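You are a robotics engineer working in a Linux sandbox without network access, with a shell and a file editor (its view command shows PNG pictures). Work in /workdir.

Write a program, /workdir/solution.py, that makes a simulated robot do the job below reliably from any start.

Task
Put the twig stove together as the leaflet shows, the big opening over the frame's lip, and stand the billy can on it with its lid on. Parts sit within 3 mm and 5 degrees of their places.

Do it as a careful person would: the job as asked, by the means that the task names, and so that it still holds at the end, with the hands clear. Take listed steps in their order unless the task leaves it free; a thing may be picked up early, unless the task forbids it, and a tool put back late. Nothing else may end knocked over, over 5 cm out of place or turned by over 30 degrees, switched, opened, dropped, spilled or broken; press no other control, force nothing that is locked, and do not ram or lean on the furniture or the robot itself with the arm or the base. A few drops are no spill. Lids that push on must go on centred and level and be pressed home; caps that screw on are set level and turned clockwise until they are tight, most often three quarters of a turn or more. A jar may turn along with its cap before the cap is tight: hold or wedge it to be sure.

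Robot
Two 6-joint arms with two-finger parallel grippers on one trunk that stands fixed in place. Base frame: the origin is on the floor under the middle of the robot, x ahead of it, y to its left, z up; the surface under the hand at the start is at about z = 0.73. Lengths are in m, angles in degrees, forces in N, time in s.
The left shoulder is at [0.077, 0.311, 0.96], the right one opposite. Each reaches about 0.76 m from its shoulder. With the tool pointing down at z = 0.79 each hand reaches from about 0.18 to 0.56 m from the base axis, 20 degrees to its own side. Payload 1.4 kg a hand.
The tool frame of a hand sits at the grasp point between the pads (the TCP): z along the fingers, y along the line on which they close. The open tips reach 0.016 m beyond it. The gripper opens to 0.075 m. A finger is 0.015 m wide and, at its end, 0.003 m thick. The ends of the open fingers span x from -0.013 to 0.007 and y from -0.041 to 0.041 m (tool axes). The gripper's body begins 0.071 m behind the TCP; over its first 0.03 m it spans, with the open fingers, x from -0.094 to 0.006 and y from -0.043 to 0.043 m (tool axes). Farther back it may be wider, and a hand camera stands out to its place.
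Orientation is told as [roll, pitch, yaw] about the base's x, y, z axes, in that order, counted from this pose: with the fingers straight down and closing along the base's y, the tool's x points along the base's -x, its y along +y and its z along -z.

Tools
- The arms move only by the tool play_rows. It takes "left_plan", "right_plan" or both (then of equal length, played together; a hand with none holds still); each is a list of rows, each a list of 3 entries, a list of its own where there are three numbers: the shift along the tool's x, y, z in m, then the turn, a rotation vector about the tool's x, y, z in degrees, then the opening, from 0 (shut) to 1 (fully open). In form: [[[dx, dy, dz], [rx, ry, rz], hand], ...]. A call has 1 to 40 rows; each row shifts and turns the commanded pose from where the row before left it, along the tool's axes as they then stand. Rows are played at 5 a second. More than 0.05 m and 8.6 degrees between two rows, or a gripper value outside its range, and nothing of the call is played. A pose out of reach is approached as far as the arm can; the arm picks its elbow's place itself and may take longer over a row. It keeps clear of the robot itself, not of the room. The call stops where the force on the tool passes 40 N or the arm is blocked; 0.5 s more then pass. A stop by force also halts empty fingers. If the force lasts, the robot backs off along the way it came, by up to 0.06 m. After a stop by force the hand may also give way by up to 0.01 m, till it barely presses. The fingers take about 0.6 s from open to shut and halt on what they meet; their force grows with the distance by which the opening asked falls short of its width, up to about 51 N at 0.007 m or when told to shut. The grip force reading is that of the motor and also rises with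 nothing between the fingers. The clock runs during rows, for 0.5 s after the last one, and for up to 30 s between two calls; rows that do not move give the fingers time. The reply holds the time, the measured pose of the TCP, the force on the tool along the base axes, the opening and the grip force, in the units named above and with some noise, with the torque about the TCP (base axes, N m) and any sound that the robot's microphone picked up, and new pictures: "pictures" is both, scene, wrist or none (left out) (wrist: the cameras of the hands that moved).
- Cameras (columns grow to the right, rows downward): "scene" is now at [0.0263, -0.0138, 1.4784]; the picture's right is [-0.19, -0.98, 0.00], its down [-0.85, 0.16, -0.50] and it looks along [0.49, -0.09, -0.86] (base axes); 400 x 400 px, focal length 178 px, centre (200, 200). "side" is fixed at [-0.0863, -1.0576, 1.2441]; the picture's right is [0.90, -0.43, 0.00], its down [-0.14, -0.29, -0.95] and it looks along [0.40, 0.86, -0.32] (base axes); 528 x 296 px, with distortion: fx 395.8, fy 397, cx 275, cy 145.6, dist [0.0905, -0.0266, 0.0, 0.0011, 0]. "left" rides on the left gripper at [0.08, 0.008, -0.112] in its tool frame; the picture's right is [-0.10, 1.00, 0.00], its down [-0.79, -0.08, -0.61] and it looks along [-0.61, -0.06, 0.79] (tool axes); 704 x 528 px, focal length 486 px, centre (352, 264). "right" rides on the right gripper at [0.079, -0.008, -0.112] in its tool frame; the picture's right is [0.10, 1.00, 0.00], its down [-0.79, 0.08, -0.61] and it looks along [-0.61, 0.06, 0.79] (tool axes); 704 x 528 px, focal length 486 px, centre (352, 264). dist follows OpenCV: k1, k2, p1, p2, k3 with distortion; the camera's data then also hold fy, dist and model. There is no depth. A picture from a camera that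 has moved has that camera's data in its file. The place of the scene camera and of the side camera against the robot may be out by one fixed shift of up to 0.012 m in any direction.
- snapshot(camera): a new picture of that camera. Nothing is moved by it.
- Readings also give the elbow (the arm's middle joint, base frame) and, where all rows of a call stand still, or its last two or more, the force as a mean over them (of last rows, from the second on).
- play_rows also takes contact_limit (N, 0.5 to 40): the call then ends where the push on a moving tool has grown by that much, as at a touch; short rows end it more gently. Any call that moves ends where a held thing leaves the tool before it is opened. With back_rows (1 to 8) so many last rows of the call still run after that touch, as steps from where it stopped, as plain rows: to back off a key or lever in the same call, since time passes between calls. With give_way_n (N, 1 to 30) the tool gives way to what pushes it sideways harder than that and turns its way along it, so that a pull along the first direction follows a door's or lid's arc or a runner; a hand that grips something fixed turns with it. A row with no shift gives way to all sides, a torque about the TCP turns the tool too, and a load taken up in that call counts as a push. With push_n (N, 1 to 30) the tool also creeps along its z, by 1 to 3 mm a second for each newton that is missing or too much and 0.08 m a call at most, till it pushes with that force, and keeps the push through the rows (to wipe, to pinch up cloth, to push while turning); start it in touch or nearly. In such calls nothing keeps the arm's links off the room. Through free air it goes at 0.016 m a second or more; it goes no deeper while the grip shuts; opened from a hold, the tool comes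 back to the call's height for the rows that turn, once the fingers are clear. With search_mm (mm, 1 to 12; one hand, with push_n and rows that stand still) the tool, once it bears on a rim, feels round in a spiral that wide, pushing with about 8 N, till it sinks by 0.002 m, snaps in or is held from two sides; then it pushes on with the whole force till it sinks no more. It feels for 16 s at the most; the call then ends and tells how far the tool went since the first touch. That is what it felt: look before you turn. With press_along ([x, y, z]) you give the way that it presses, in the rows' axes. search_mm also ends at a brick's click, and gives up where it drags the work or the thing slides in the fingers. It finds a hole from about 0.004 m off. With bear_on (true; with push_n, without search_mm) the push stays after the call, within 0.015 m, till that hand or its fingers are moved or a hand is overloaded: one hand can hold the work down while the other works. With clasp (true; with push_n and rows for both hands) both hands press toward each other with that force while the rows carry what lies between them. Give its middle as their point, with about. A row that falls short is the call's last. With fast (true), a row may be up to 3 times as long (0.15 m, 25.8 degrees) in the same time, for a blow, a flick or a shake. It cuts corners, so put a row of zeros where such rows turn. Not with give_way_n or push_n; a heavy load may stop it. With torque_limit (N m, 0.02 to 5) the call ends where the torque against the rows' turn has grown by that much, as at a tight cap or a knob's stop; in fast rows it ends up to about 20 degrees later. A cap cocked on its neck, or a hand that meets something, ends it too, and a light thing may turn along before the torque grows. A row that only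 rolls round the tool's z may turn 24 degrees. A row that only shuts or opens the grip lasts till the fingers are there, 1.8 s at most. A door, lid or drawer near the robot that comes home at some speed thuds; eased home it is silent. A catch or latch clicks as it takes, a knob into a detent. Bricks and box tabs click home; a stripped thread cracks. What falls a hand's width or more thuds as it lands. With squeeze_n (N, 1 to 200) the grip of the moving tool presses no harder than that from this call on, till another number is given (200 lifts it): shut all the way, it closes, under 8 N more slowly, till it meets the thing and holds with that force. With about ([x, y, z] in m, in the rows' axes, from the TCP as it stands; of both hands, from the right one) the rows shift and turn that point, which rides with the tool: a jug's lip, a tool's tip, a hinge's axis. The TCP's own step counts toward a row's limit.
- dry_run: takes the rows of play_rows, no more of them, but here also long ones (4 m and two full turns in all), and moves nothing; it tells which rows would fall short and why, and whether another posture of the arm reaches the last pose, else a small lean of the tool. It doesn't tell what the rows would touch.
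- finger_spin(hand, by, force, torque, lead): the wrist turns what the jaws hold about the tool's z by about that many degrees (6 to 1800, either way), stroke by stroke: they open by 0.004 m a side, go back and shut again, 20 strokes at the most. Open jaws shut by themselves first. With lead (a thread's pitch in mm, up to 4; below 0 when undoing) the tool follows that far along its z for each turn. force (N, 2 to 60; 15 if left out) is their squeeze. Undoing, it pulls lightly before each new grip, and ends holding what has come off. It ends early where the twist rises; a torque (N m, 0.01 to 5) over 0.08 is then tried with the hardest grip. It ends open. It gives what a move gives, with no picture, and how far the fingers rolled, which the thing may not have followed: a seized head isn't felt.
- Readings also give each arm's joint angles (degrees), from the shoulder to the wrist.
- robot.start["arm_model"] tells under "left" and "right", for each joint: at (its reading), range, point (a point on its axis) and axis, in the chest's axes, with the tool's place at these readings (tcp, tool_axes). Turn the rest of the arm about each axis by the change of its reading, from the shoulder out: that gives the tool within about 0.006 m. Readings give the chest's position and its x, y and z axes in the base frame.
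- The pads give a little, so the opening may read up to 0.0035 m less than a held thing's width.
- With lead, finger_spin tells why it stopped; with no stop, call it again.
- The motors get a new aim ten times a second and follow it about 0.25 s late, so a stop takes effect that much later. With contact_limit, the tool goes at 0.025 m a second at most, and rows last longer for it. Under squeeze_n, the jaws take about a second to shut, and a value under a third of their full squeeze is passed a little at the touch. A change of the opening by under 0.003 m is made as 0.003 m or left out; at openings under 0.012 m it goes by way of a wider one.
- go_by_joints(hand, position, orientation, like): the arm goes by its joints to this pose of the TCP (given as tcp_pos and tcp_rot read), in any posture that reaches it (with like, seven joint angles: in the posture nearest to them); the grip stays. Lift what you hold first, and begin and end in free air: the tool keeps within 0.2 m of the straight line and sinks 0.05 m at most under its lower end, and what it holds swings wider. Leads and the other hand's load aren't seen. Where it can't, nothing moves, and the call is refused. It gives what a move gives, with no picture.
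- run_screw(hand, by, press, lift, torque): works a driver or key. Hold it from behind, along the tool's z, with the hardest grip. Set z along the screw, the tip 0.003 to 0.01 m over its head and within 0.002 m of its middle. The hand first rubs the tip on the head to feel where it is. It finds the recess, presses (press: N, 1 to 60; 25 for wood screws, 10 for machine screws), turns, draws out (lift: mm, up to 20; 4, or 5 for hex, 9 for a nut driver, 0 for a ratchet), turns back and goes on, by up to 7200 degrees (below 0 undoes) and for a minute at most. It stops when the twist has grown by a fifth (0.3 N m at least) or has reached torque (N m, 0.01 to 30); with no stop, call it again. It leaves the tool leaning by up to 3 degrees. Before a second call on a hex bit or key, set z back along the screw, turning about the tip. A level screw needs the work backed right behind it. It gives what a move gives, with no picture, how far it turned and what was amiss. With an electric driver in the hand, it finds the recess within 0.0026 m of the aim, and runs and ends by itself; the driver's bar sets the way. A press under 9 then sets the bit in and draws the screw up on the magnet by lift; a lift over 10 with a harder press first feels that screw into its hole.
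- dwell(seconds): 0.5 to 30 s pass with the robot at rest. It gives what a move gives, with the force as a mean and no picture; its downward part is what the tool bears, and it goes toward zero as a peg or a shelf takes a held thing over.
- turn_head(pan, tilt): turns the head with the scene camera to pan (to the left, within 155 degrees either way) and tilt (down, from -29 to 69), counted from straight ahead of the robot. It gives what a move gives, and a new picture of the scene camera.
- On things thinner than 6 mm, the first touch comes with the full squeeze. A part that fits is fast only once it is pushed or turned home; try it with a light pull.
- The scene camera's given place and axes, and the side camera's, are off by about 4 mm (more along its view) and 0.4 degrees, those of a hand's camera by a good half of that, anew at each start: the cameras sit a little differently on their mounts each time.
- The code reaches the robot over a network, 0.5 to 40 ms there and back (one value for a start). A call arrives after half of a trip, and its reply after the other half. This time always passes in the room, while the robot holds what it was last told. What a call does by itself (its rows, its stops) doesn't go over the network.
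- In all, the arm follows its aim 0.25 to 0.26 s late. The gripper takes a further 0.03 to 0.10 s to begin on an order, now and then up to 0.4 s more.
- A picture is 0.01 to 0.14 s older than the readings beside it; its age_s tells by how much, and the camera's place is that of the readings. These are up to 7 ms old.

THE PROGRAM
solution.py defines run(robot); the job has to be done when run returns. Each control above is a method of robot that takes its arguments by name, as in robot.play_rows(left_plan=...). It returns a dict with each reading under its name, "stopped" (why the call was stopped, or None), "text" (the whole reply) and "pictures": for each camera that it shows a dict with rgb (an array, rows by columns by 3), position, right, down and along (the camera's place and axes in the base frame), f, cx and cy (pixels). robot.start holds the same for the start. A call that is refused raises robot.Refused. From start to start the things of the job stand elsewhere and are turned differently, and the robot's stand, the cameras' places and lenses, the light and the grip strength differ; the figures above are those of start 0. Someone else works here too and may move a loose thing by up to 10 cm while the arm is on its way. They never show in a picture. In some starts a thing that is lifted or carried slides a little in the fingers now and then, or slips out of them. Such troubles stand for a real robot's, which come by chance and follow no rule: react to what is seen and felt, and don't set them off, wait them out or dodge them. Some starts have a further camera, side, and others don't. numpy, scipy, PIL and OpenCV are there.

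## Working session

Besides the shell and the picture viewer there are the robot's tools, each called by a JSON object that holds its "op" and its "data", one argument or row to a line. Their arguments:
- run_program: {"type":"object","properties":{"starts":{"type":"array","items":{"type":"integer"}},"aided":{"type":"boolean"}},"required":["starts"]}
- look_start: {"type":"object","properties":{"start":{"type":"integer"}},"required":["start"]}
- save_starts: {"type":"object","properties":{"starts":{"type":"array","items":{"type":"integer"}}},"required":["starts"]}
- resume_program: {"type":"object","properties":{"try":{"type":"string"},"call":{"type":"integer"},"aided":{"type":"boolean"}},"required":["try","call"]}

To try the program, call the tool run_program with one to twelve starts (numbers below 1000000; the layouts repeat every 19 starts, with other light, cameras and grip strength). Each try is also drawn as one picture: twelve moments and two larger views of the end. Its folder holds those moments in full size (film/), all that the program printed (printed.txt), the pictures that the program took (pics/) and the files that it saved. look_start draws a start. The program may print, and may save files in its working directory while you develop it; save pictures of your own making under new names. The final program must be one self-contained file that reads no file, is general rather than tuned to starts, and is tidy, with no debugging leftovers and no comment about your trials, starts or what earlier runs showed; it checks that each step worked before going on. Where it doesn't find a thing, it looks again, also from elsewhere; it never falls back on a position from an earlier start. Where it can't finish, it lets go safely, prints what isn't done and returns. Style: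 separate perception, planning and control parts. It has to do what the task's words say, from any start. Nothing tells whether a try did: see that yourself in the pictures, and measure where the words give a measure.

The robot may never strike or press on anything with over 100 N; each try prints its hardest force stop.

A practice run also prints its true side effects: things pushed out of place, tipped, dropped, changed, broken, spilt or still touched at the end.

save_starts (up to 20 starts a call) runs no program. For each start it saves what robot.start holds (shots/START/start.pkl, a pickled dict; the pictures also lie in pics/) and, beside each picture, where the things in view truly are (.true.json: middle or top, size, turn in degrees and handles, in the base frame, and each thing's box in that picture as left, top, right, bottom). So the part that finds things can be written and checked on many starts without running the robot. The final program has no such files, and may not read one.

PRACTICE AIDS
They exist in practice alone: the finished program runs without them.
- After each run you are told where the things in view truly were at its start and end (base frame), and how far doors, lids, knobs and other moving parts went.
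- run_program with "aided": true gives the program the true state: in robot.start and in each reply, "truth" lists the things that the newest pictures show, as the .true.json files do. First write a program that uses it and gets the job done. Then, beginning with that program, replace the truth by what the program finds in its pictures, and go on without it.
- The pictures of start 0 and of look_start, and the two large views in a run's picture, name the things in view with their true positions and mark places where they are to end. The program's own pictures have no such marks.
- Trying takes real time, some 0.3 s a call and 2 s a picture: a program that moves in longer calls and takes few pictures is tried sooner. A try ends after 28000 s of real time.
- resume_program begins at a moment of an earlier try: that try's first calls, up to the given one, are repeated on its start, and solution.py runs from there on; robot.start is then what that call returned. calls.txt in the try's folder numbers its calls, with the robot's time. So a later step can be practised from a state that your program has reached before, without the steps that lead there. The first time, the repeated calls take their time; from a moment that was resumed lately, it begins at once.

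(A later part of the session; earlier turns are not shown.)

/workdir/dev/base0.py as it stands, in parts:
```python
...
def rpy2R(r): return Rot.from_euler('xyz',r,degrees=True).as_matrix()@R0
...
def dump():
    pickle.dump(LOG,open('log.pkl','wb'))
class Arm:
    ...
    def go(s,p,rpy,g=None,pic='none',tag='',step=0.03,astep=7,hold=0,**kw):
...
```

```bash
cd /workdir; cat > dev/kin.py <<'E'
import numpy as np, json, glob
from scipy.spatial.transform import Rotation as Rot
np.set_printoptions(suppress=True,precision=4,linewidth=160)
L1=0.264;L2=np.hypot(.245,.06);A2=np.arctan2(.06,.245);L3=0.074
def ik(h,p,R):
    sy=0.3 if h=='left' else -0.3
    W=p-R@np.array([0.044,0,0.1663])-np.array([0.06,sy,0.96])
    az=np.arctan2(W[1],W[0]);r=np.hypot(W[0],W[1])-0.02
    c,s=np.cos(az),np.sin(az)
    Rl=np.array([[c,s,0],[-s,c,0],[0,0,1]])@R
    z=Rl[:,2]
    b=np.arcsin(np.clip(z[1],-1,1)) # about +x
    pitch=np.arctan2(-z[0],-z[2]) # about +y
    u=np.array([-np.sin(pitch),-np.cos(pitch)])
    X,Z=r-L3*u[0],W[2]-L3*u[1]
    d=np.hypot(X,Z)
    ce=(L1**2+L2**2-d*d)/(2*L1*L2)
    if abs(ce)>1: return None,d
    el=np.arccos(ce)
    a=np.arccos(np.clip((L1**2+d*d-L2**2)/(2*L1*d),-1,1))
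    j2=np.arctan2(X,Z)-a
    j4=np.pi-el+A2
    j5=pitch-j2-(j4-np.pi/2)+np.pi/2
    Rw=(Rot.from_rotvec([0,pitch,0])*Rot.from_rotvec([b,0,0])).as_matrix()
    M=Rw.T@Rl@np.diag([-1,1,-1]);roll=np.arctan2(M[1,0],M[0,0])
    sg=1 if h=='left' else -1
    return np.degrees([-sg*az,j2,0,j4,j5,np.pi/2+sg*b,sg*roll]),d
def margin(h,p,R):
    q,d=ik(h,p,R)
    if q is None: return -(d-0.5)*500-10
    return min(q[3]-22,88-abs(q[4]),118-abs(q[6]),q[5]-2,178-q[5],118-q[1],175-q[3])
def things(s):
    th={}
    for f in sorted(glob.glob(f'/workdir/shots/{s}/pics/*.true.json')):
        for t in json.load(open(f))['things']: th[(t['name'],tuple(t['centre']))]=t
    out={}
    for k,t in sorted(th.items()): out.setdefault(k[0],[]).append(t)
    return out
def grip(yaw,tilt,lean=0):
    return Rot.from_euler('xyz',[lean,-tilt,yaw],degrees=True).as_matrix()@np.diag([-1,1,-1])
if __name__=='__main__':
    R0=np.diag([-1.,1.,-1.])
    print(ik('right',np.array([0.3989, -0.0993, 1.0457]),Rot.from_euler('xyz',[-0.1, -28.9, -0.4],degrees=True).as_matrix()@R0))
    print(ik('left',np.array([0.2609, 0.4651, 0.9682]),Rot.from_euler('xyz',[0.5, 0.2, 0.1],degrees=True).as_matrix()@R0))
    for s in range(19):
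        T=things(s)
        out=[]
        for t in T['feed plate']+T['vent plate']:
            best=[]
            for h in('left','right'):
              for flip in(0,180):
                for tilt in range(-30,61,5):
                    R=grip(t['yaw']+flip,tilt)
                    m=min(margin(h,np.array(t['centre'])+[0,0,dz],R) for dz in(0.04,0.07))
                    best.append((round(m),h[0],flip,tilt))
            out.append(max(best))
        print(s,out)
E
python3 dev/kin.py
```

```text
(array([ 34.1214,  14.0818,   0.    ,  75.0099,  66.5047, 105.9811,  31.0699]), np.float64(0.44427709710104746))
(array([-33.7016,   5.0234,   0.    , 102.0663,  72.8002,  90.5271, -33.603 ]), np.float64(0.370485089876316))
0 [(60, 'l', 0, 35), (55, 'l', 0, 35), (52, 'l', 0, 40), (47, 'l', 0, 45)]
1 [(70, 'r', 180, 55), (64, 'r', 180, 60), (59, 'r', 180, 60), (46, 'r', 180, 60)]
2 [(44, 'l', 0, 40), (39, 'l', 0, 50), (30, 'l', 0, 55), (-23, 'l', 0, 60)]
3 [(41, 'r', 180, 60), (32, 'l', 180, 15), (25, 'l', 0, -5), (13, 'l', 0, -5)]
4 [(35, 'l', 180, -30), (27, 'l', 180, -20), (14, 'l', 180, -15), (-32, 'l', 180, -20)]
5 [(41, 'l', 0, 35), (36, 'l', 0, 50), (25, 'l', 0, 60), (-28, 'l', 0, 60)]
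6 [(54, 'r', 180, 60), (52, 'r', 180, 60), (48, 'r', 180, 60), (41, 'r', 180, 60)]
7 [(48, 'r', 180, 60), (38, 'l', 0, 35), (32, 'l', 0, 50), (18, 'l', 0, 60)]
8 [(43, 'l', 180, 15), (39, 'l', 180, 20), (35, 'l', 0, -30), (28, 'l', 0, -30)]
9 [(51, 'l', 0, 35), (47, 'l', 0, 40), (44, 'l', 0, 45), (36, 'l', 0, 50)]
10 [(53, 'l', 0, 30), (49, 'l', 0, 35), (45, 'l', 0, 40), (39, 'l', 0, 50)]
11 [(66, 'r', 180, 60), (62, 'r', 180, 60), (51, 'r', 180, 60), (35, 'r', 180, 60)]
12 [(61, 'l', 0, 35), (60, 'l', 0, 35), (55, 'l', 0, 40), (49, 'l', 0, 45)]
13 [(67, 'r', 180, 60), (68, 'r', 180, 60), (67, 'r', 180, 60), (62, 'r', 180, 60)]
14 [(58, 'l', 0, 35), (53, 'l', 0, 40), (47, 'l', 0, 45), (40, 'l', 0, 50)]
15 [(57, 'l', 0, 30), (55, 'l', 0, 35), (51, 'l', 0, 40), (46, 'l', 0, 45)]
16 [(36, 'l', 180, -30), (31, 'l', 180, -20), (21, 'l', 180, -15), (-22, 'l', 180, -10)]
17 [(54, 'l', 0, 25), (56, 'l', 0, 35), (51, 'l', 0, 40), (45, 'l', 0, 45)]
18 [(56, 'l', 0, 35), (51, 'l', 0, 40), (45, 'l', 0, 45), (39, 'l', 0, 50)]
```

```bash
cd /workdir; sed -n '/^L1=/,/^def things/p' dev/kin.py | head -n -1 > dev/kin_inc.py; cat > dev/look_inc.py <<'E'
def cam_in_tool(st,h):
    p=np.array(st[h+'_tcp_pos']);R=rpy2R(st[h+'_tcp_rot']);c=st['pictures'][h]
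    return R.T@(c['position']-p),R.T@np.array([c['right'],c['down'],c['along']]).T
def look_pose(st,h,target,az,off,dist,px=(352,150),roll=0):
    """camera ray through px points at target; ray is off degrees from straight down, heading az"""
    cp,cR=cam_in_tool(st,h)
    ray=cR@np.array([(px[0]-352)/486,(px[1]-264)/486,1]);ray/=np.linalg.norm(ray)
    own=np.degrees(np.arctan2(-ray[0],ray[2]))
    R=(Rot.from_euler('z',az,degrees=True)*Rot.from_euler('y',-(off-own),degrees=True)).as_matrix()@R0
    R=Rot.from_rotvec(R@ray*np.radians(roll)).as_matrix()@R
    p=np.array(target)-R@(cp+ray*dist)
    return p,R
def path_ok(h,p0,Ra,p1,Rb):
    rv=Rot.from_matrix(Ra.T@Rb).as_rotvec()
    return min(margin(h,p0+(p1-p0)*t,Ra@Rot.from_rotvec(rv*t).as_matrix()) for t in np.linspace(0,1,12))
def low(p,R):
    return min((p+R@np.array(v))[2] for v in [(0,.04,.016),(0,-.04,.016),(.1,.03,-.1),(.1,-.03,-.1),(-.094,.043,-.07),(-.094,-.043,-.07)])
E
cat > dev/e2.py <<'E'
def run(robot):
    st=robot.start
    T={}
    for t in st['truth']: T.setdefault(t['name'],[]).append(t)
    A={h:Arm(robot,h) for h in('left','right')}
    def view(h,tag,target,az,off,dist,px=(352,150),zmin=0.85):
        a=A[h]
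        for d in np.arange(dist,0.4,0.01):
            p,R=look_pose(st,h,target,az,off,d,px)
            if low(p,R)>zmin: break
        if margin(h,p,R)<3 or path_ok(h,a.p,a.R,p,R)<0: print('skip',tag,az,off,margin(h,p,R));return
        a.go(p,R,pic='wrist',tag=f'{tag} {az} {off} {d:.2f}',hold=1)
    try:
        f=np.array(T['stove frame'][0]['centre'])
        for az in(0,30,60,90):
            for off in(20,40,60): view('right','frame',f,az,off,0.2,px=(352,130))
        A['right'].go([0.42,-0.1,0.95],[0,-15,20])
        for dy in(0.08,-0.03,-0.14):
          for z,x in((0.79,0.71),(0.88,0.75)):
            view('right','leaf',[x,f[1]+dy,z],10,55,0.2,px=(352,130),zmin=0.86)
        A['right'].go([0.40,-0.15,0.93],[0,-10,20])
        for n in('billy can','billy lid','fire grate','pot bar'):
            c=T[n][0]['centre']
            for az,off in((0,20),(45,50),(0,50),(90,25)):
                A['right'].go([A['right'].p[0],A['right'].p[1],max(A['right'].p[2],0.88)],A['right'].R)
                view('right',n,c,az+(20 if n=='pot bar' else 0),off,0.19,px=(352,110),zmin=0.815)
        A['right'].go([0.30,-0.3,0.95],[0,0,0])
        c=T['feed plate'][0]['centre']
        for az,off in((0,60),(-30,60),(20,65),(0,40),(-60,40),(-90,30)):
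            view('left','feed',c,az,off,0.2,px=(352,130),zmin=0.85)
        c=max(T['vent plate'],key=lambda t:t['centre'][0])['centre']
        for az,off in((-60,40),(-30,55),(0,55),(20,55)):
            view('left','vent',np.array(c)+[0,0,.02],az,off,0.18,px=(352,130),zmin=0.85)
    finally: dump()
E
cat dev/base0.py dev/kin_inc.py dev/look_inc.py dev/e2.py > solution.py
```

```text
(no output)
```

{"op": "run_program", "data": {
  "starts": [14],
  "aided": true
}}

```text
start 14: the program ran to its end; ended at 100 s after 52 calls; force stops 0; side effects: none; picture: runs/004_start14/film.png
truly, at the start (base frame, m): stove frame middle [0.499, -0.038, 0.78], turned -87.0 degrees; fire grate middle [0.325, -0.148, 0.749], turned 137.0 degrees; feed plate middle [0.465, 0.185, 0.786], turned -67.0 degrees; vent plate middle [0.512, 0.204, 0.786], turned -67.0 degrees; vent plate middle [0.558, 0.223, 0.786], turned -67.0 degrees; vent plate middle [0.604, 0.243, 0.786], turned -67.0 degrees; pot bar middle [0.315, 0.027, 0.747], turned -86.0 degrees; pot bar middle [0.357, 0.03, 0.747], turned -86.0 degrees; billy can middle [0.519, -0.188, 0.764], turned -154.0 degrees; billy lid middle [0.343, -0.303, 0.745], turned -123.0 degrees; bar rest middle [0.336, 0.029, 0.738], turned -86.0 degrees; flower head middle [0.307, 0.475, 0.738], turned -86.0 degrees; flower head middle [0.307, 0.41, 0.738], turned -95.0 degrees; flower head middle [0.37, 0.475, 0.738], turned 93.0 degrees; flower head middle [0.37, 0.41, 0.738], turned -86.0 degrees; flower head middle [0.433, 0.475, 0.738], turned -95.0 degrees
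truly, at the end (base frame, m): stove frame middle [0.499, -0.038, 0.78], turned -87.0 degrees; fire grate middle [0.325, -0.148, 0.749], turned 137.0 degrees; feed plate middle [0.465, 0.185, 0.786], turned -67.0 degrees; vent plate middle [0.512, 0.204, 0.786], turned -67.0 degrees; vent plate middle [0.558, 0.223, 0.786], turned -67.0 degrees; vent plate middle [0.604, 0.243, 0.786], turned -67.0 degrees; pot bar middle [0.315, 0.027, 0.747], turned -86.0 degrees; pot bar middle [0.357, 0.03, 0.747], turned -86.0 degrees; billy can middle [0.468, -0.267, 0.764], turned -152.0 degrees; billy lid middle [0.343, -0.303, 0.745], turned -123.0 degrees; plate holder middle [0.537, 0.215, 0.741], turned -67.0 degrees; drier end middle [0.542, 0.392, 0.828], turned -90.0 degrees; drier end middle [0.542, 0.448, 0.828], turned 90.0 degrees; end holder middle [0.542, 0.42, 0.743], turned -90.0 degrees; stove leaflet middle [0.788, 0.107, 0.863], turned -96.0 degrees; flower head middle [0.433, 0.41, 0.738], turned 93.0 degrees
88  ] [ -0. -30.  65.] err mm [-0.3 -1.  -3.4] deg [-0.7  0.4 -0.5] F [-0.6, 0.2, -1.0] [48.9, 10.4, 0.0, 119.5, 21.8, 82.3, -13.7] 
pot bar 20 50 0.22 right t 72.8 cmd [0.2728 0.0133 0.8319] [ -0. -30.  20.] err mm [ 2.3 -2.4  2.8] deg [0.4 0.3 0.1] F [0.0, -0.4, 0.1] [59.4, 18.3, 0.0, 119.9, 17.5, 108.0, 35.5] 
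 right t 73.7 cmd [0.2728 0.0133 0.88  ] [ -0. -30.  20.] err mm [ 1.8 -4.2 -5.9] deg [-0.5  0.9 -0.1] F [-0.8, 0.8, 0.3] [59.4, 14.4, 0.0, 114.4, 28.2, 108.1, 35.7] 
pot bar 110 25 0.21 right t 77.2 cmd [0.3132 0.0263 0.8336] [  0.  -5. 110.] err mm [ 1.1 -0.5  3.5] deg [ 0.3  0.  -0.5] F [-0.3, -1.1, -0.6] [55.2, 39.3, 0.0, 83.9, 53.7, 85.8, -54.1] 
 right t 81.0 cmd [ 0.3  -0.3   0.95] [0. 0. 0.] err mm [ 0.3  0.1 -4.7] deg [0.3 1.1 0.3] F [-0.5, 0.0, -0.2] [-0.1, 4.2, 0.0, 108.3, 68.5, 89.7, -0.4] 
feed 0 60 0.24 left t 84.1 cmd [0.3889 0.1858 0.8656] [  0.  -37.8   0. ] err mm [1.9 0.8 4.7] deg [-0.5 -0.2 -0.3] F [-0.1, 0.2, 0.4] [23.1, 2.1, 0.0, 134.1, 7.9, 103.5, 18.6] 
feed -30 60 0.24 left t 85.9 cmd [0.3995 0.2237 0.8656] [  0.  -37.8 -30. ] err mm [-0.  -1.   1.5] deg [ 0.2 -0.3  0.1] F [-1.0, 1.0, -0.4] [9.0, 2.1, 0.0, 135.1, 6.6, 77.5, -17.0] 
feed 20 65 0.25 left t 88.2 cmd [0.3784 0.1547 0.8628] [ -0.  -42.8  20. ] err mm [-0.2  0.8  1.7] deg [-0.5  0.1 -0.1] F [-0.9, 0.9, -0.9] [35.2, 6.9, 0.0, 130.6, 14.5, 123.4, 46.7] 
feed 0 40 0.22 left t 90.0 cmd [0.4336 0.1851 0.8715] [  0.  -17.8   0. ] err mm [-0.8 -0.1  1.7] deg [ 0.  -0.6  0. ] F [-1.2, 1.1, 0.1] [17.7, 22.5, 0.0, 101.8, 38.1, 95.5, 16.8] 
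feed -60 40 0.22 left t 92.6 cmd [0.4493 0.2122 0.8715] [  0.  -17.8 -60. ] err mm [-0.5 -0.6  1.9] deg [ 0.1 -0.3  0.3] F [-0.7, -0.6, 0.0] [11.9, 26.2, 0.0, 96.0, 45.4, 77.0, -46.5] 
feed -90 30 0.21 left t 94.3 cmd [0.4647 0.1961 0.867 ] [  0.   -7.8 -90. ] err mm [-0.7  0.4  2.6] deg [-0.4 -0.2  0.4] F [0.5, 0.9, -0.7] [17.0, 35.6, 0.0, 82.0, 59.8, 82.2, -72.4] 
skip vent -60 40 -21.80581806341813
vent -30 55 0.20 left t 97.1 cmd [0.5724 0.2604 0.869 ] [ -0.  -32.8 -30. ] err mm [-0.5 -0.6  5.9] deg [-0.  -0.4 -0.4] F [-0.7, -1.2, 1.0] [1.7, 38.5, 0.0, 80.0, 31.6, 74.9, -24.7] 
vent 0 55 0.20 left t 98.8 cmd [0.5679 0.2423 0.869 ] [  0.  -32.8   0. ] err mm [-0.7  1.  -6.7] deg [-0.3  0.8 -0.3] F [1.2, -0.5, 0.0] [7.0, 37.7, 0.0, 84.4, 26.0, 93.3, 5.9] 
vent 20 55 0.20 left t 100.2 cmd [0.5703 0.23   0.869 ] [  0.  -32.8  20. ] err mm [0.4 0.6 3.9] deg [-0.3 -0.5 -0.1] F [-0.2, 0.8, -0.8] [10.7, 39.2, 0.0, 79.4, 31.9, 105.9, 26.5]
```

```bash
cd /workdir; cut -c1-200 runs/004_start14/printed.txt | grep -v "^ right" | cut -c1-150; ls runs/004_start14/pics | wc -l
```

```text
skip frame 0 20 -39.2433588699591
frame 0 40 0.22 right t 2.2 cmd [ 0.4671 -0.0372  0.8671] [  0.  -17.9   0. ] err mm [-1.5  0.5  3.7] deg [ 0.3  0.2 -0.3] F [-0.9, -1.2, -0.1] [33.5,
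frame 0 60 0.25 right t 3.6 cmd [ 0.4133 -0.0383  0.8659] [  0.  -37.9   0. ] err mm [ 0.3  1.  -3.8] deg [-0.5  0.7  0. ] F [0.8, 0.1, -0.4] [42.5, 2
skip frame 30 20 -42.33235616759972
frame 30 40 0.22 right t 5.5 cmd [ 0.471  -0.0532  0.8671] [  0.  -17.9  30. ] err mm [-1.8  0.6  3.9] deg [ 0.1 -0.8 -0.5] F [-1.7, -0.5, -0.5] [31.3
frame 30 60 0.25 right t 6.9 cmd [ 0.4249 -0.0811  0.8659] [  0.  -37.9  30. ] err mm [ 0.2  1.4 -2.9] deg [-0.1  0.6 -0.3] F [-0.1, 0.6, -0.4] [31.3,
skip frame 60 20 -39.2120754245756
frame 60 40 0.22 right t 8.8 cmd [ 0.4823 -0.0652  0.8671] [  0.  -17.9  60. ] err mm [-0.5  1.6  2.8] deg [ 0.1 -0.4 -0.1] F [-2.8, -0.8, 0.5] [28.7,
frame 60 60 0.25 right t 10.2 cmd [ 0.4564 -0.1124  0.8659] [ -0.  -37.9  60. ] err mm [ 0.8 -0.1 -4.2] deg [-0.6  0.5 -0.4] F [1.1, 1.0, -0.2] [19.7,
skip frame 90 20 -30.54275803113237
frame 90 40 0.22 right t 12.1 cmd [ 0.4982 -0.0699  0.8671] [  0.  -17.9  90. ] err mm [ 1.5 -0.7  3.7] deg [ 0.6 -0.5 -0.8] F [-1.0, -1.1, -0.9] [26.
frame 90 60 0.25 right t 13.5 cmd [ 0.4993 -0.1237  0.8659] [ -0.  -37.9  90. ] err mm [ 0.3 -0.3 -5.6] deg [-0.5  0.6 -0.6] F [1.0, -0.4, -0.8] [14.1
skip leaf 10 55 -49.33642475346699
skip leaf 10 55 -90.2734157060216
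skip leaf 10 55 -24.795657689381237
skip leaf 10 55 -68.2409905700899
leaf 10 55 0.24 right t 18.8 cmd [ 0.6414 -0.19    0.8773] [  0.  -32.9  10. ] err mm [0.7 1.6 5.3] deg [ 0.2 -0.4 -0.2] F [-2.1, 0.6, 0.2] [10.9, 58.
skip leaf 10 55 -54.55499239397115
skip billy can 0 20 -20.957640294574244
billy can 45 50 0.19 right t 24.5 cmd [ 0.5021 -0.2012  0.8296] [  0. -30.  45.] err mm [1.4 1.4 4.2] deg [-0.2 -0.6 -0.3] F [0.2, 0.3, -0.2] [9.5, 32
billy can 0 50 0.19 right t 27.6 cmd [ 0.4977 -0.1854  0.8296] [  0. -30.   0.] err mm [ 3.2 -0.4  6.3] deg [ 0.3 -0.9  0.2] F [-0.6, -0.7, -0.3] [16.
billy can 90 25 0.19 right t 32.1 cmd [ 0.5164 -0.1796  0.8325] [ 0. -5. 90.] err mm [ 1.3 -1.8  3.7] deg [ 0.5 -0.4 -0.5] F [-1.5, -1.1, 0.0] [17.8, 
billy lid 0 20 0.21 right t 36.4 cmd [ 0.3505 -0.3011  0.8313] [ 0. -0.  0.] err mm [-0.4  1.7 -2.2] deg [0.4 0.5 0.4] F [1.7, 0.0, -0.8] [-0.1, 22.9,
billy lid 45 50 0.22 right t 39.6 cmd [ 0.3106 -0.3332  0.8299] [  0. -30.  45.] err mm [-0.1  0.5  0.3] deg [ 0.   0.6 -0.5] F [1.1, -0.1, 0.1] [-16.
billy lid 0 50 0.22 right t 42.7 cmd [ 0.2987 -0.3014  0.8299] [  0. -30.   0.] err mm [ 1.7 -0.9  1.8] deg [ 0.  -0.1  0.1] F [0.8, -0.7, -0.5] [-0.6
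billy lid 90 25 0.21 right t 47.3 cmd [ 0.3411 -0.3031  0.8316] [ 0. -5. 90.] err mm [ 1.  -0.4  0.5] deg [ 0.4 -0.1 -0.7] F [0.0, -0.9, -0.4] [5.0, 1
fire grate 0 20 0.21 right t 51.6 cmd [ 0.3325 -0.1461  0.8353] [ 0. -0.  0.] err mm [ 0.9 -0.1  0.7] deg [ 0.3  0.  -0.2] F [-1.2, -0.8, 0.5] [25.7, 
fire grate 45 50 0.22 right t 54.9 cmd [ 0.2926 -0.1782  0.8339] [  0. -30.  45.] err mm [0.7 0.4 0.7] deg [-0.3  0.2 -0.4] F [0.1, 0.4, 0.8] [24.4, -
fire grate 0 50 0.22 right t 58.0 cmd [ 0.2807 -0.1464  0.8339] [  0. -30.   0.] err mm [-0.3 -1.9 -0.2] deg [0.3 0.3 0. ] F [-1.0, -0.6, 0.5] [40.5, 
fire grate 90 25 0.21 right t 62.5 cmd [ 0.3231 -0.1481  0.8356] [ 0. -5. 90.] err mm [ 0.4 -1.1  1.2] deg [ 0.3 -0.3 -0.5] F [-0.2, -0.4, -0.4] [34.3
pot bar 20 20 0.21 right t 66.4 cmd [0.3214 0.0314 0.8333] [-0. -0. 20.] err mm [ 2.9 -1.2  3.6] deg [ 0.8 -0.2 -0.1] F [0.0, -0.9, 0.8] [48.4, 47.0, 
pot bar 65 50 0.22 right t 69.7 cmd [ 0.2948 -0.0125  0.8319] [ -0. -30.  65.] err mm [-0.4  0.7 -1.1] deg [-0.7  0.5 -0.4] F [0.5, 0.7, -0.8] [49.1, 
pot bar 20 50 0.22 right t 72.8 cmd [0.2728 0.0133 0.8319] [ -0. -30.  20.] err mm [ 2.3 -2.4  2.8] deg [0.4 0.3 0.1] F [0.0, -0.4, 0.1] [59.4, 18.3, 
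pot bar 110 25 0.21 right t 77.2 cmd [0.3132 0.0263 0.8336] [  0.  -5. 110.] err mm [ 1.1 -0.5  3.5] deg [ 0.3  0.  -0.5] F [-0.3, -1.1, -0.6] [55.2, 
feed 0 60 0.24 left t 84.1 cmd [0.3889 0.1858 0.8656] [  0.  -37.8   0. ] err mm [1.9 0.8 4.7] deg [-0.5 -0.2 -0.3] F [-0.1, 0.2, 0.4] [23.1, 2.1, 0.0
feed -30 60 0.24 left t 85.9 cmd [0.3995 0.2237 0.8656] [  0.  -37.8 -30. ] err mm [-0.  -1.   1.5] deg [ 0.2 -0.3  0.1] F [-1.0, 1.0, -0.4] [9.0, 2.1
feed 20 65 0.25 left t 88.2 cmd [0.3784 0.1547 0.8628] [ -0.  -42.8  20. ] err mm [-0.2  0.8  1.7] deg [-0.5  0.1 -0.1] F [-0.9, 0.9, -0.9] [35.2, 6.9
feed 0 40 0.22 left t 90.0 cmd [0.4336 0.1851 0.8715] [  0.  -17.8   0. ] err mm [-0.8 -0.1  1.7] deg [ 0.  -0.6  0. ] F [-1.2, 1.1, 0.1] [17.7, 22.5,
feed -60 40 0.22 left t 92.6 cmd [0.4493 0.2122 0.8715] [  0.  -17.8 -60. ] err mm [-0.5 -0.6  1.9] deg [ 0.1 -0.3  0.3] F [-0.7, -0.6, 0.0] [11.9, 26
feed -90 30 0.21 left t 94.3 cmd [0.4647 0.1961 0.867 ] [  0.   -7.8 -90. ] err mm [-0.7  0.4  2.6] deg [-0.4 -0.2  0.4] F [0.5, 0.9, -0.7] [17.0, 35.
skip vent -60 40 -21.80581806341813
vent -30 55 0.20 left t 97.1 cmd [0.5724 0.2604 0.869 ] [ -0.  -32.8 -30. ] err mm [-0.5 -0.6  5.9] deg [-0.  -0.4 -0.4] F [-0.7, -1.2, 1.0] [1.7, 38.
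vent 0 55 0.20 left t 98.8 cmd [0.5679 0.2423 0.869 ] [  0.  -32.8   0. ] err mm [-0.7  1.  -6.7] deg [-0.3  0.8 -0.3] F [1.2, -0.5, 0.0] [7.0, 37.7, 
vent 20 55 0.20 left t 100.2 cmd [0.5703 0.23   0.869 ] [  0.  -32.8  20. ] err mm [0.4 0.6 3.9] deg [-0.3 -0.5 -0.1] F [-0.2, 0.8, -0.8] [10.7, 39.2,
74
```

```bash
cd /workdir; cat > dev/mont.py <<'E'
import pickle,sys,cv2,numpy as np
def load(run): return pickle.load(open(f'/workdir/runs/{run}/log.pkl','rb'))
def grid(ims,n):
    h=max(i.shape[0] for i in ims);w=max(i.shape[1] for i in ims)
    ims=[cv2.copyMakeBorder(i,0,h-i.shape[0],0,w-i.shape[1],0) for i in ims]
    while len(ims)%n: ims.append(np.zeros_like(ims[0]))
    return np.vstack([np.hstack(ims[i:i+n]) for i in range(0,len(ims),n)])
def bright(im,g=0.65): return (255*(im/255.)**g).astype(np.uint8)
def pics(L,key=''):
    out=[]
    for tag,r in L:
        if tag.startswith(key):
            for c,p in r['pictures'].items(): out.append((tag,c,p,r))
    return out
def save(im,f='a'): cv2.imwrite(f'/workdir/v/{f}.png',np.ascontiguousarray(im[...,::-1]))
E
cd dev; python3 -c "
from mont import *
P=pics(load('004_start14'),'frame')
save(grid([cv2.resize(bright(p['rgb'])[0:340,130:560][::-1,::-1],None,fx=1.15,fy=1.15,interpolation=cv2.INTER_CUBIC) for t,c,p,r in P],4))
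"
```

```text
(no output)
```

View /workdir/v/a.png

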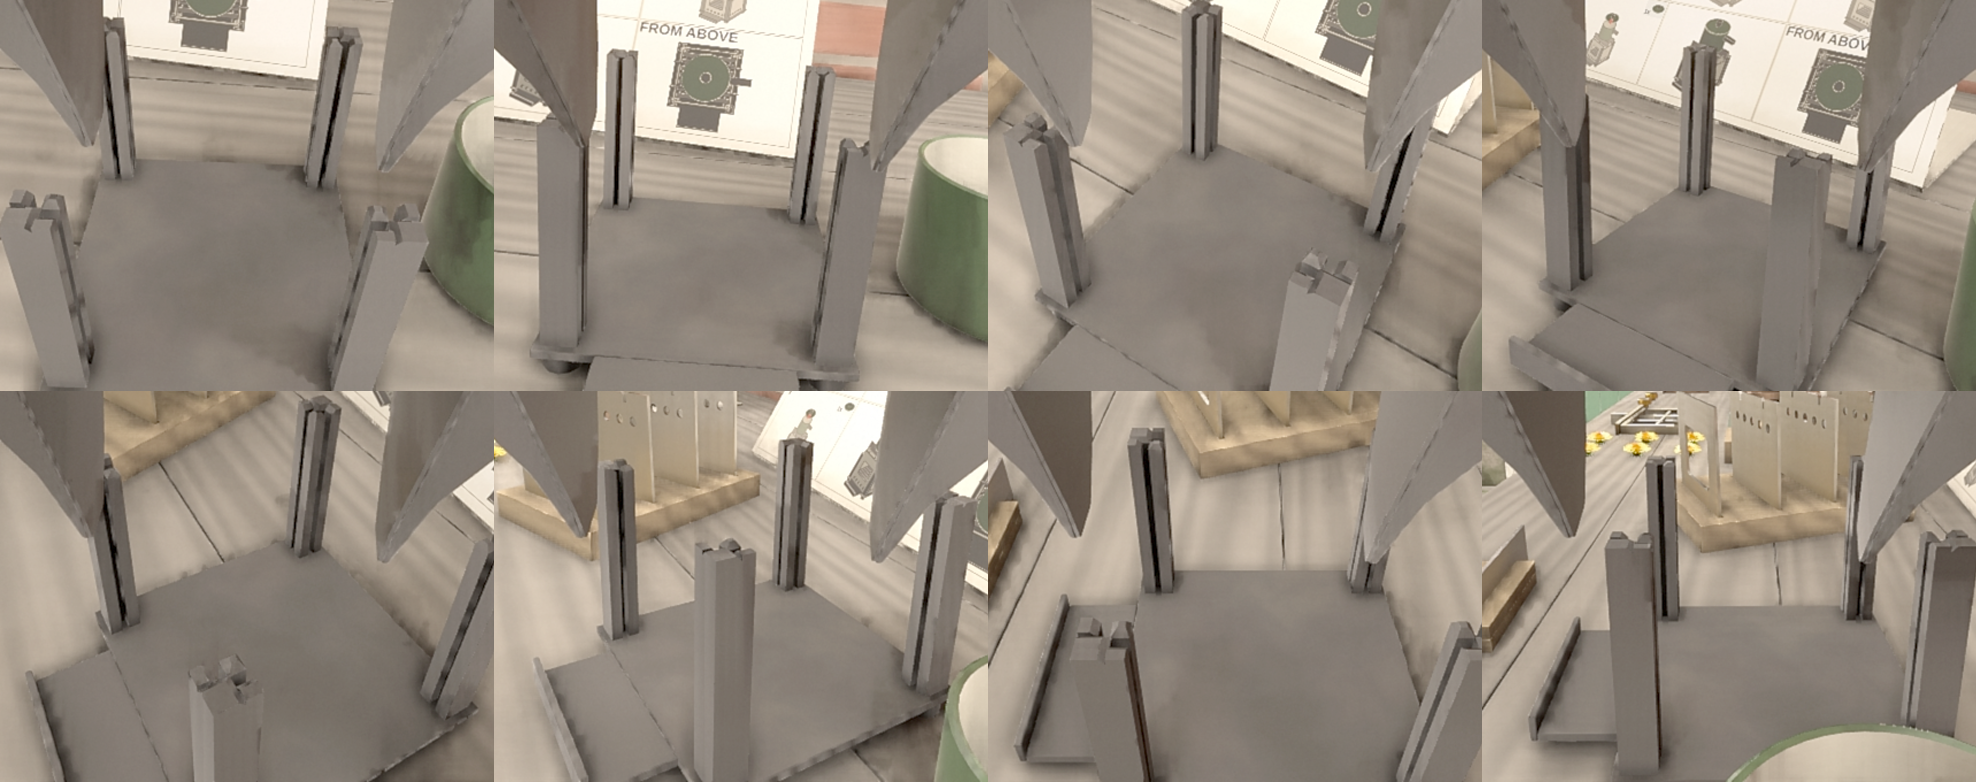

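```bash
cd /workdir/dev; python3 -c "
from mont import *
L=load('004_start14')
P=pics(L,'feed')[:4]+pics(L,'vent')[:2]
save(grid([cv2.resize(bright(p['rgb'],0.8)[0:380,130:580][::-1,::-1],None,fx=1.3,fy=1.3,interpolation=cv2.INTER_CUBIC) for t,c,p,r in P],3))
P=pics(L,'billy')[:6]+pics(L,'fire')+pics(L,'pot')+pics(L,'leaf')
save(grid([bright(p['rgb'],0.7)[0:290,140:570][::-1,::-1] for t,c,p,r in P],4),'b')
"
```

```text
(no output)
```

View /workdir/v/a.png

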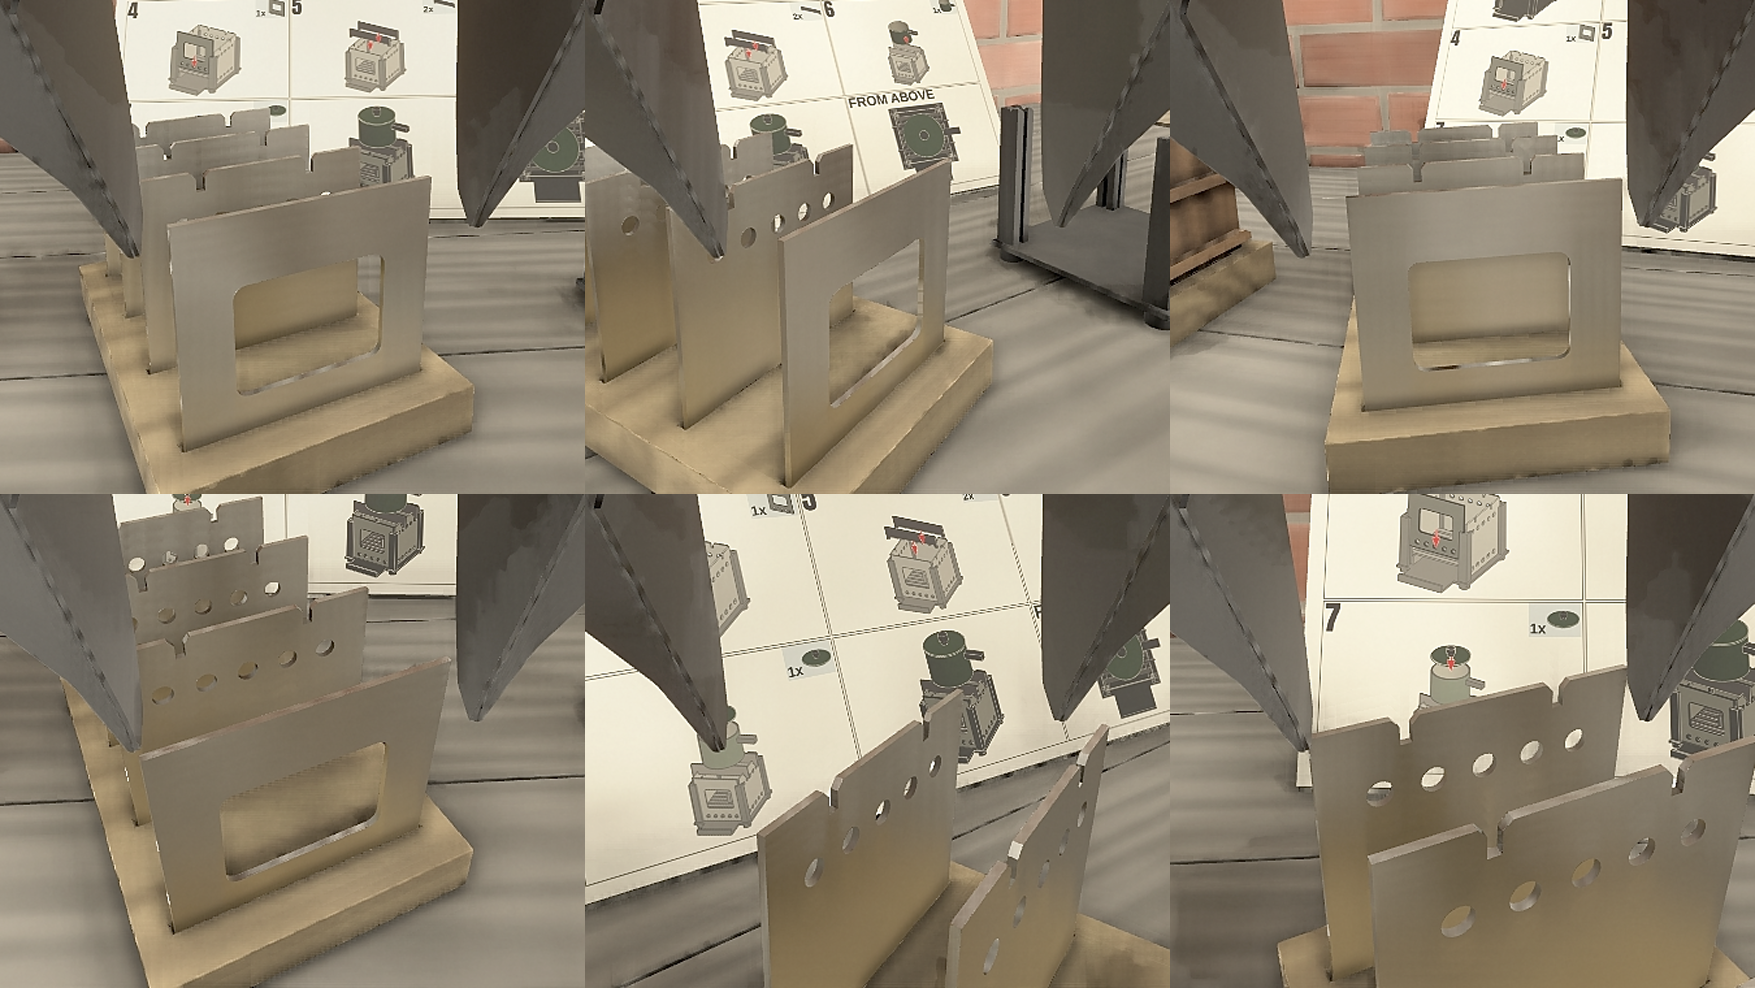

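View /workdir/v/b.png

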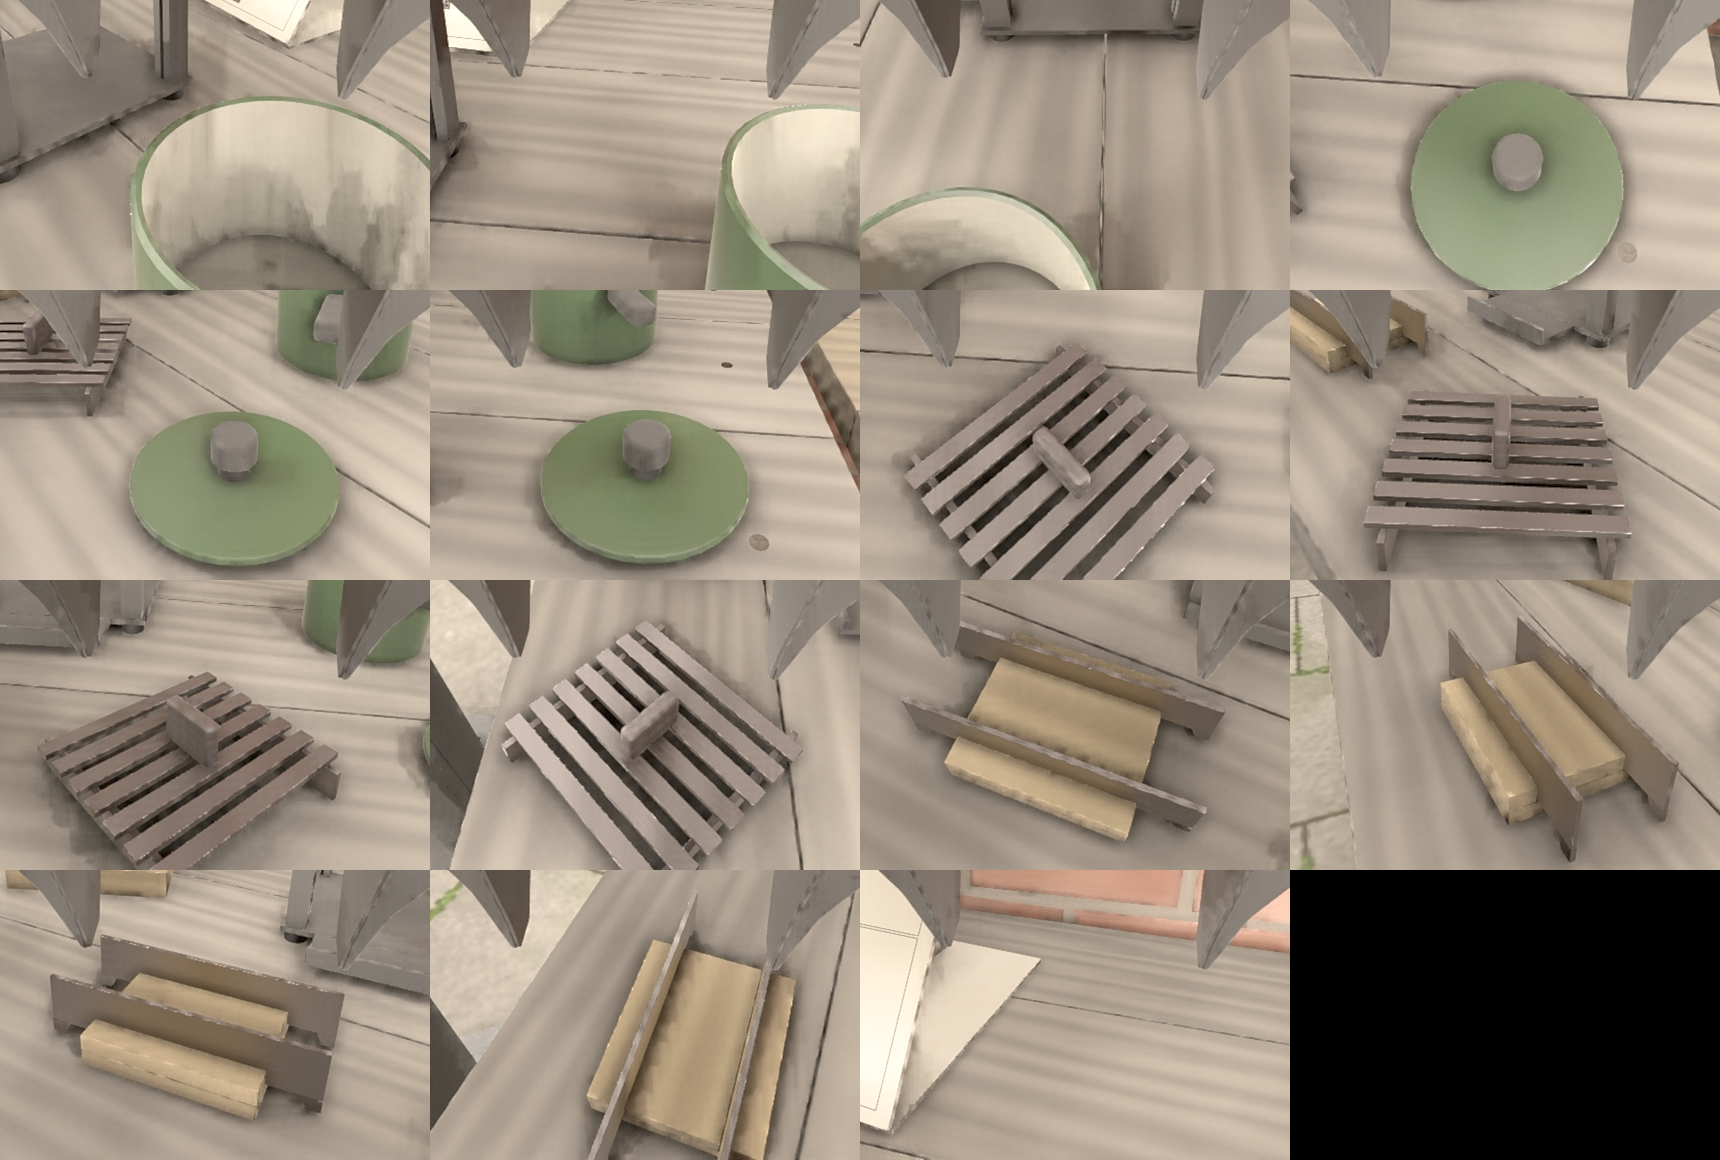

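```bash
cd /workdir; cat > dev/e3.py <<'E'
def run(robot):
    st=robot.start
    A={h:Arm(robot,h) for h in('left','right')}
    def view(h,tag,target,dist):
        a=A[h];best=None
        for d in np.arange(dist,0.4,0.01):
            for az in range(-40,50,10):
              for off in range(50,100,5):
               for px in((352,130),(352,300)):
                p,R=look_pose(st,h,target,az,off,d,px)
                if low(p,R)>0.85 and margin(h,p,R)>5 and path_ok(h,a.p,a.R,p,R)>0 and p[0]<0.72+(p[2]-0.8)*0.2:
                    c=abs(az)+abs(off-70)
                    if best is None or c<best[0]: best=(c,p,R,az,off)
            if best: break
        a.go(best[1],best[2],pic='wrist',tag=f'{tag} {best[3:]} {d:.2f}',hold=1)
    try:
        A['right'].go([0.30,-0.35,0.95],[0,0,0])
        A['left'].go([0.40,0.3,0.97],[0,-30,0])
        for z,x in((0.93,0.81),(0.86,0.785),(0.78,0.755)):
          for y in(0.22,0.107,0.0):
            view('left','leaf',[x,y,z],0.17)
    finally: dump()
E
cat dev/base0.py dev/kin_inc.py dev/look_inc.py dev/e3.py > solution.py
```

```text
(no output)
```

{"op": "run_program", "data": {
  "starts": [14]
}}

```text
start 14: the program ran to its end; ended at 24 s after 11 calls; force stops 0; side effects: none; picture: runs/005_start14/film.png
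truly, at the start (base frame, m): stove frame middle [0.499, -0.038, 0.78], turned -87.0 degrees; fire grate middle [0.325, -0.148, 0.749], turned 137.0 degrees; feed plate middle [0.465, 0.185, 0.786], turned -67.0 degrees; vent plate middle [0.512, 0.204, 0.786], turned -67.0 degrees; vent plate middle [0.558, 0.223, 0.786], turned -67.0 degrees; vent plate middle [0.604, 0.243, 0.786], turned -67.0 degrees; pot bar middle [0.315, 0.027, 0.747], turned -86.0 degrees; pot bar middle [0.357, 0.03, 0.747], turned -86.0 degrees; billy can middle [0.519, -0.188, 0.764], turned -154.0 degrees; billy lid middle [0.343, -0.303, 0.745], turned -123.0 degrees; bar rest middle [0.336, 0.029, 0.738], turned -86.0 degrees; flower head middle [0.307, 0.475, 0.738], turned -86.0 degrees; flower head middle [0.307, 0.41, 0.738], turned -95.0 degrees; flower head middle [0.37, 0.475, 0.738], turned 93.0 degrees; flower head middle [0.37, 0.41, 0.738], turned -86.0 degrees; flower head middle [0.433, 0.475, 0.738], turned -95.0 degrees
truly, at the end (base frame, m): stove frame middle [0.499, -0.038, 0.78], turned -87.0 degrees; fire grate middle [0.325, -0.148, 0.749], turned 137.0 degrees; feed plate middle [0.465, 0.185, 0.786], turned -67.0 degrees; vent plate middle [0.512, 0.204, 0.786], turned -67.0 degrees; vent plate middle [0.558, 0.223, 0.786], turned -67.0 degrees; vent plate middle [0.604, 0.243, 0.786], turned -67.0 degrees; pot bar middle [0.315, 0.027, 0.747], turned -86.0 degrees; pot bar middle [0.357, 0.03, 0.747], turned -86.0 degrees; billy can middle [0.519, -0.188, 0.764], turned -154.0 degrees; billy lid middle [0.343, -0.303, 0.745], turned -123.0 degrees; stove leaflet middle [0.788, 0.107, 0.863], turned -96.0 degrees; plate holder middle [0.537, 0.215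, 0.741], turned -67.0 degrees; bar rest middle [0.336, 0.029, 0.738], turned -86.0 degrees; drier end middle [0.542, 0.392, 0.828], turned -90.0 degrees; end holder middle [0.542, 0.42, 0.743], turned -90.0 degrees; drier end middle [0.542, 0.448, 0.828], turned 90.0 degrees
 right t 2.4 cmd [ 0.3  -0.35  0.95] [0. 0. 0.] err mm [-0.8  0.8 -0.7] deg [-0.3  0.1  0. ] F [0.9, -0.1, 0.2] [-9.7, 3.8, 0.0, 107.6, 68.6, 90.3, -9.7] 
 left t 4.5 cmd [0.4  0.3  0.97] [  0. -30.   0.] err mm [-0.1  1.2  2.2] deg [-0.4 -0.1 -0.3] F [-0.5, 0.7, -0.3] [-0.5, -3.0, 0.0, 111.7, 41.2, 89.3, -0.4] 
leaf (0, 85) 0.20 left t 7.9 cmd [0.7473 0.2193 0.9665] [  0.  -62.8   0. ] err mm [-0.2  3.2  7.6] deg [-0.4 -1.   0.2] F [-2.0, 1.2, -0.9] [7.9, 58.5, 0.0, 40.4, 17.5, 97.1, 3.9] 
leaf (0, 90) 0.20 left t 9.6 cmd [0.7443 0.1063 0.9609] [  0.  -67.8   0. ] err mm [-0.3  2.3  4.7] deg [-0.  -0.4 -0.5] F [0.0, 0.1, 0.4] [19.2, 64.9, 0.0, 33.2, 14.9, 107.4, 7.2] 
leaf (-10, 95) 0.21 left t 11.5 cmd [0.7331 0.0132 0.9542] [ -0.  -72.8 -10. ] err mm [1.1 4.8 8.8] deg [-0.3 -0.6  0.4] F [-2.3, 2.6, -0.6] [25.9, 69.2, 0.0, 29.9, 8.1, 105.6, 5.0] 
leaf (0, 80) 0.19 left t 14.0 cmd [0.7355 0.2189 0.9001] [  0.  -57.8   0. ] err mm [-1.5  0.7 -8.8] deg [0.2 0.3 0.3] F [-0.3, 0.5, 0.3] [8.3, 61.0, 0.0, 49.6, 12.2, 97.3, 4.5] 
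leaf (0, 85) 0.19 left t 15.7 cmd [0.7322 0.1059 0.8956] [  0.  -62.8   0. ] err mm [-0.8  1.5  5. ] deg [-0.2 -0.4 -0.3] F [-1.1, 1.2, 0.7] [19.4, 65.0, 0.0, 43.8, 9.3, 106.9, 9.1] 
leaf (-10, 85) 0.21 left t 17.6 cmd [0.7134 0.0123 0.8973] [ -0.  -62.8 -10. ] err mm [1.5 3.1 6.9] deg [-0.4 -0.6  0.5] F [-3.8, 1.4, -0.3] [26.5, 72.3, 0.0, 28.7, 16.4, 105.0, 8.0] 
leaf (0, 60) 0.25 left t 20.3 cmd [0.6703 0.2212 0.8646] [  0.  -37.8   0. ] err mm [4.7 0.4 7.5] deg [ 0.2 -1.2  0.3] F [-1.9, 0.9, -0.3] [8.3, 61.5, 0.0, 42.2, 37.7, 95.5, 6.6] 
leaf (-10, 60) 0.26 left t 22.2 cmd [0.6633 0.1247 0.8695] [  0.  -37.8 -10. ] err mm [2.3 2.5 6.6] deg [-0.2 -0.6  0.6] F [-1.4, 0.4, -1.0] [16.7, 68.2, 0.0, 27.9, 45.6, 94.5, 5.8] 
leaf (-20, 65) 0.27 left t 23.9 cmd [0.6524 0.0394 0.8653] [  0.  -42.8 -20. ] err mm [-0.4  3.2 -6.2] deg [0.5 0.6 0.4] F [0.0, 0.1, -0.5] [24.1, 68.3, 0.0, 33.3, 36.4, 93.2, 3.2]
```

```bash
cd /workdir/dev; python3 -c "
from mont import *
L=load('005_start14')
P=pics(L,'leaf')
save(grid([p['rgb'][0:420,130:580][::-1,::-1] for t,c,p,r in P],3))
"
```

```text
(no output)
```

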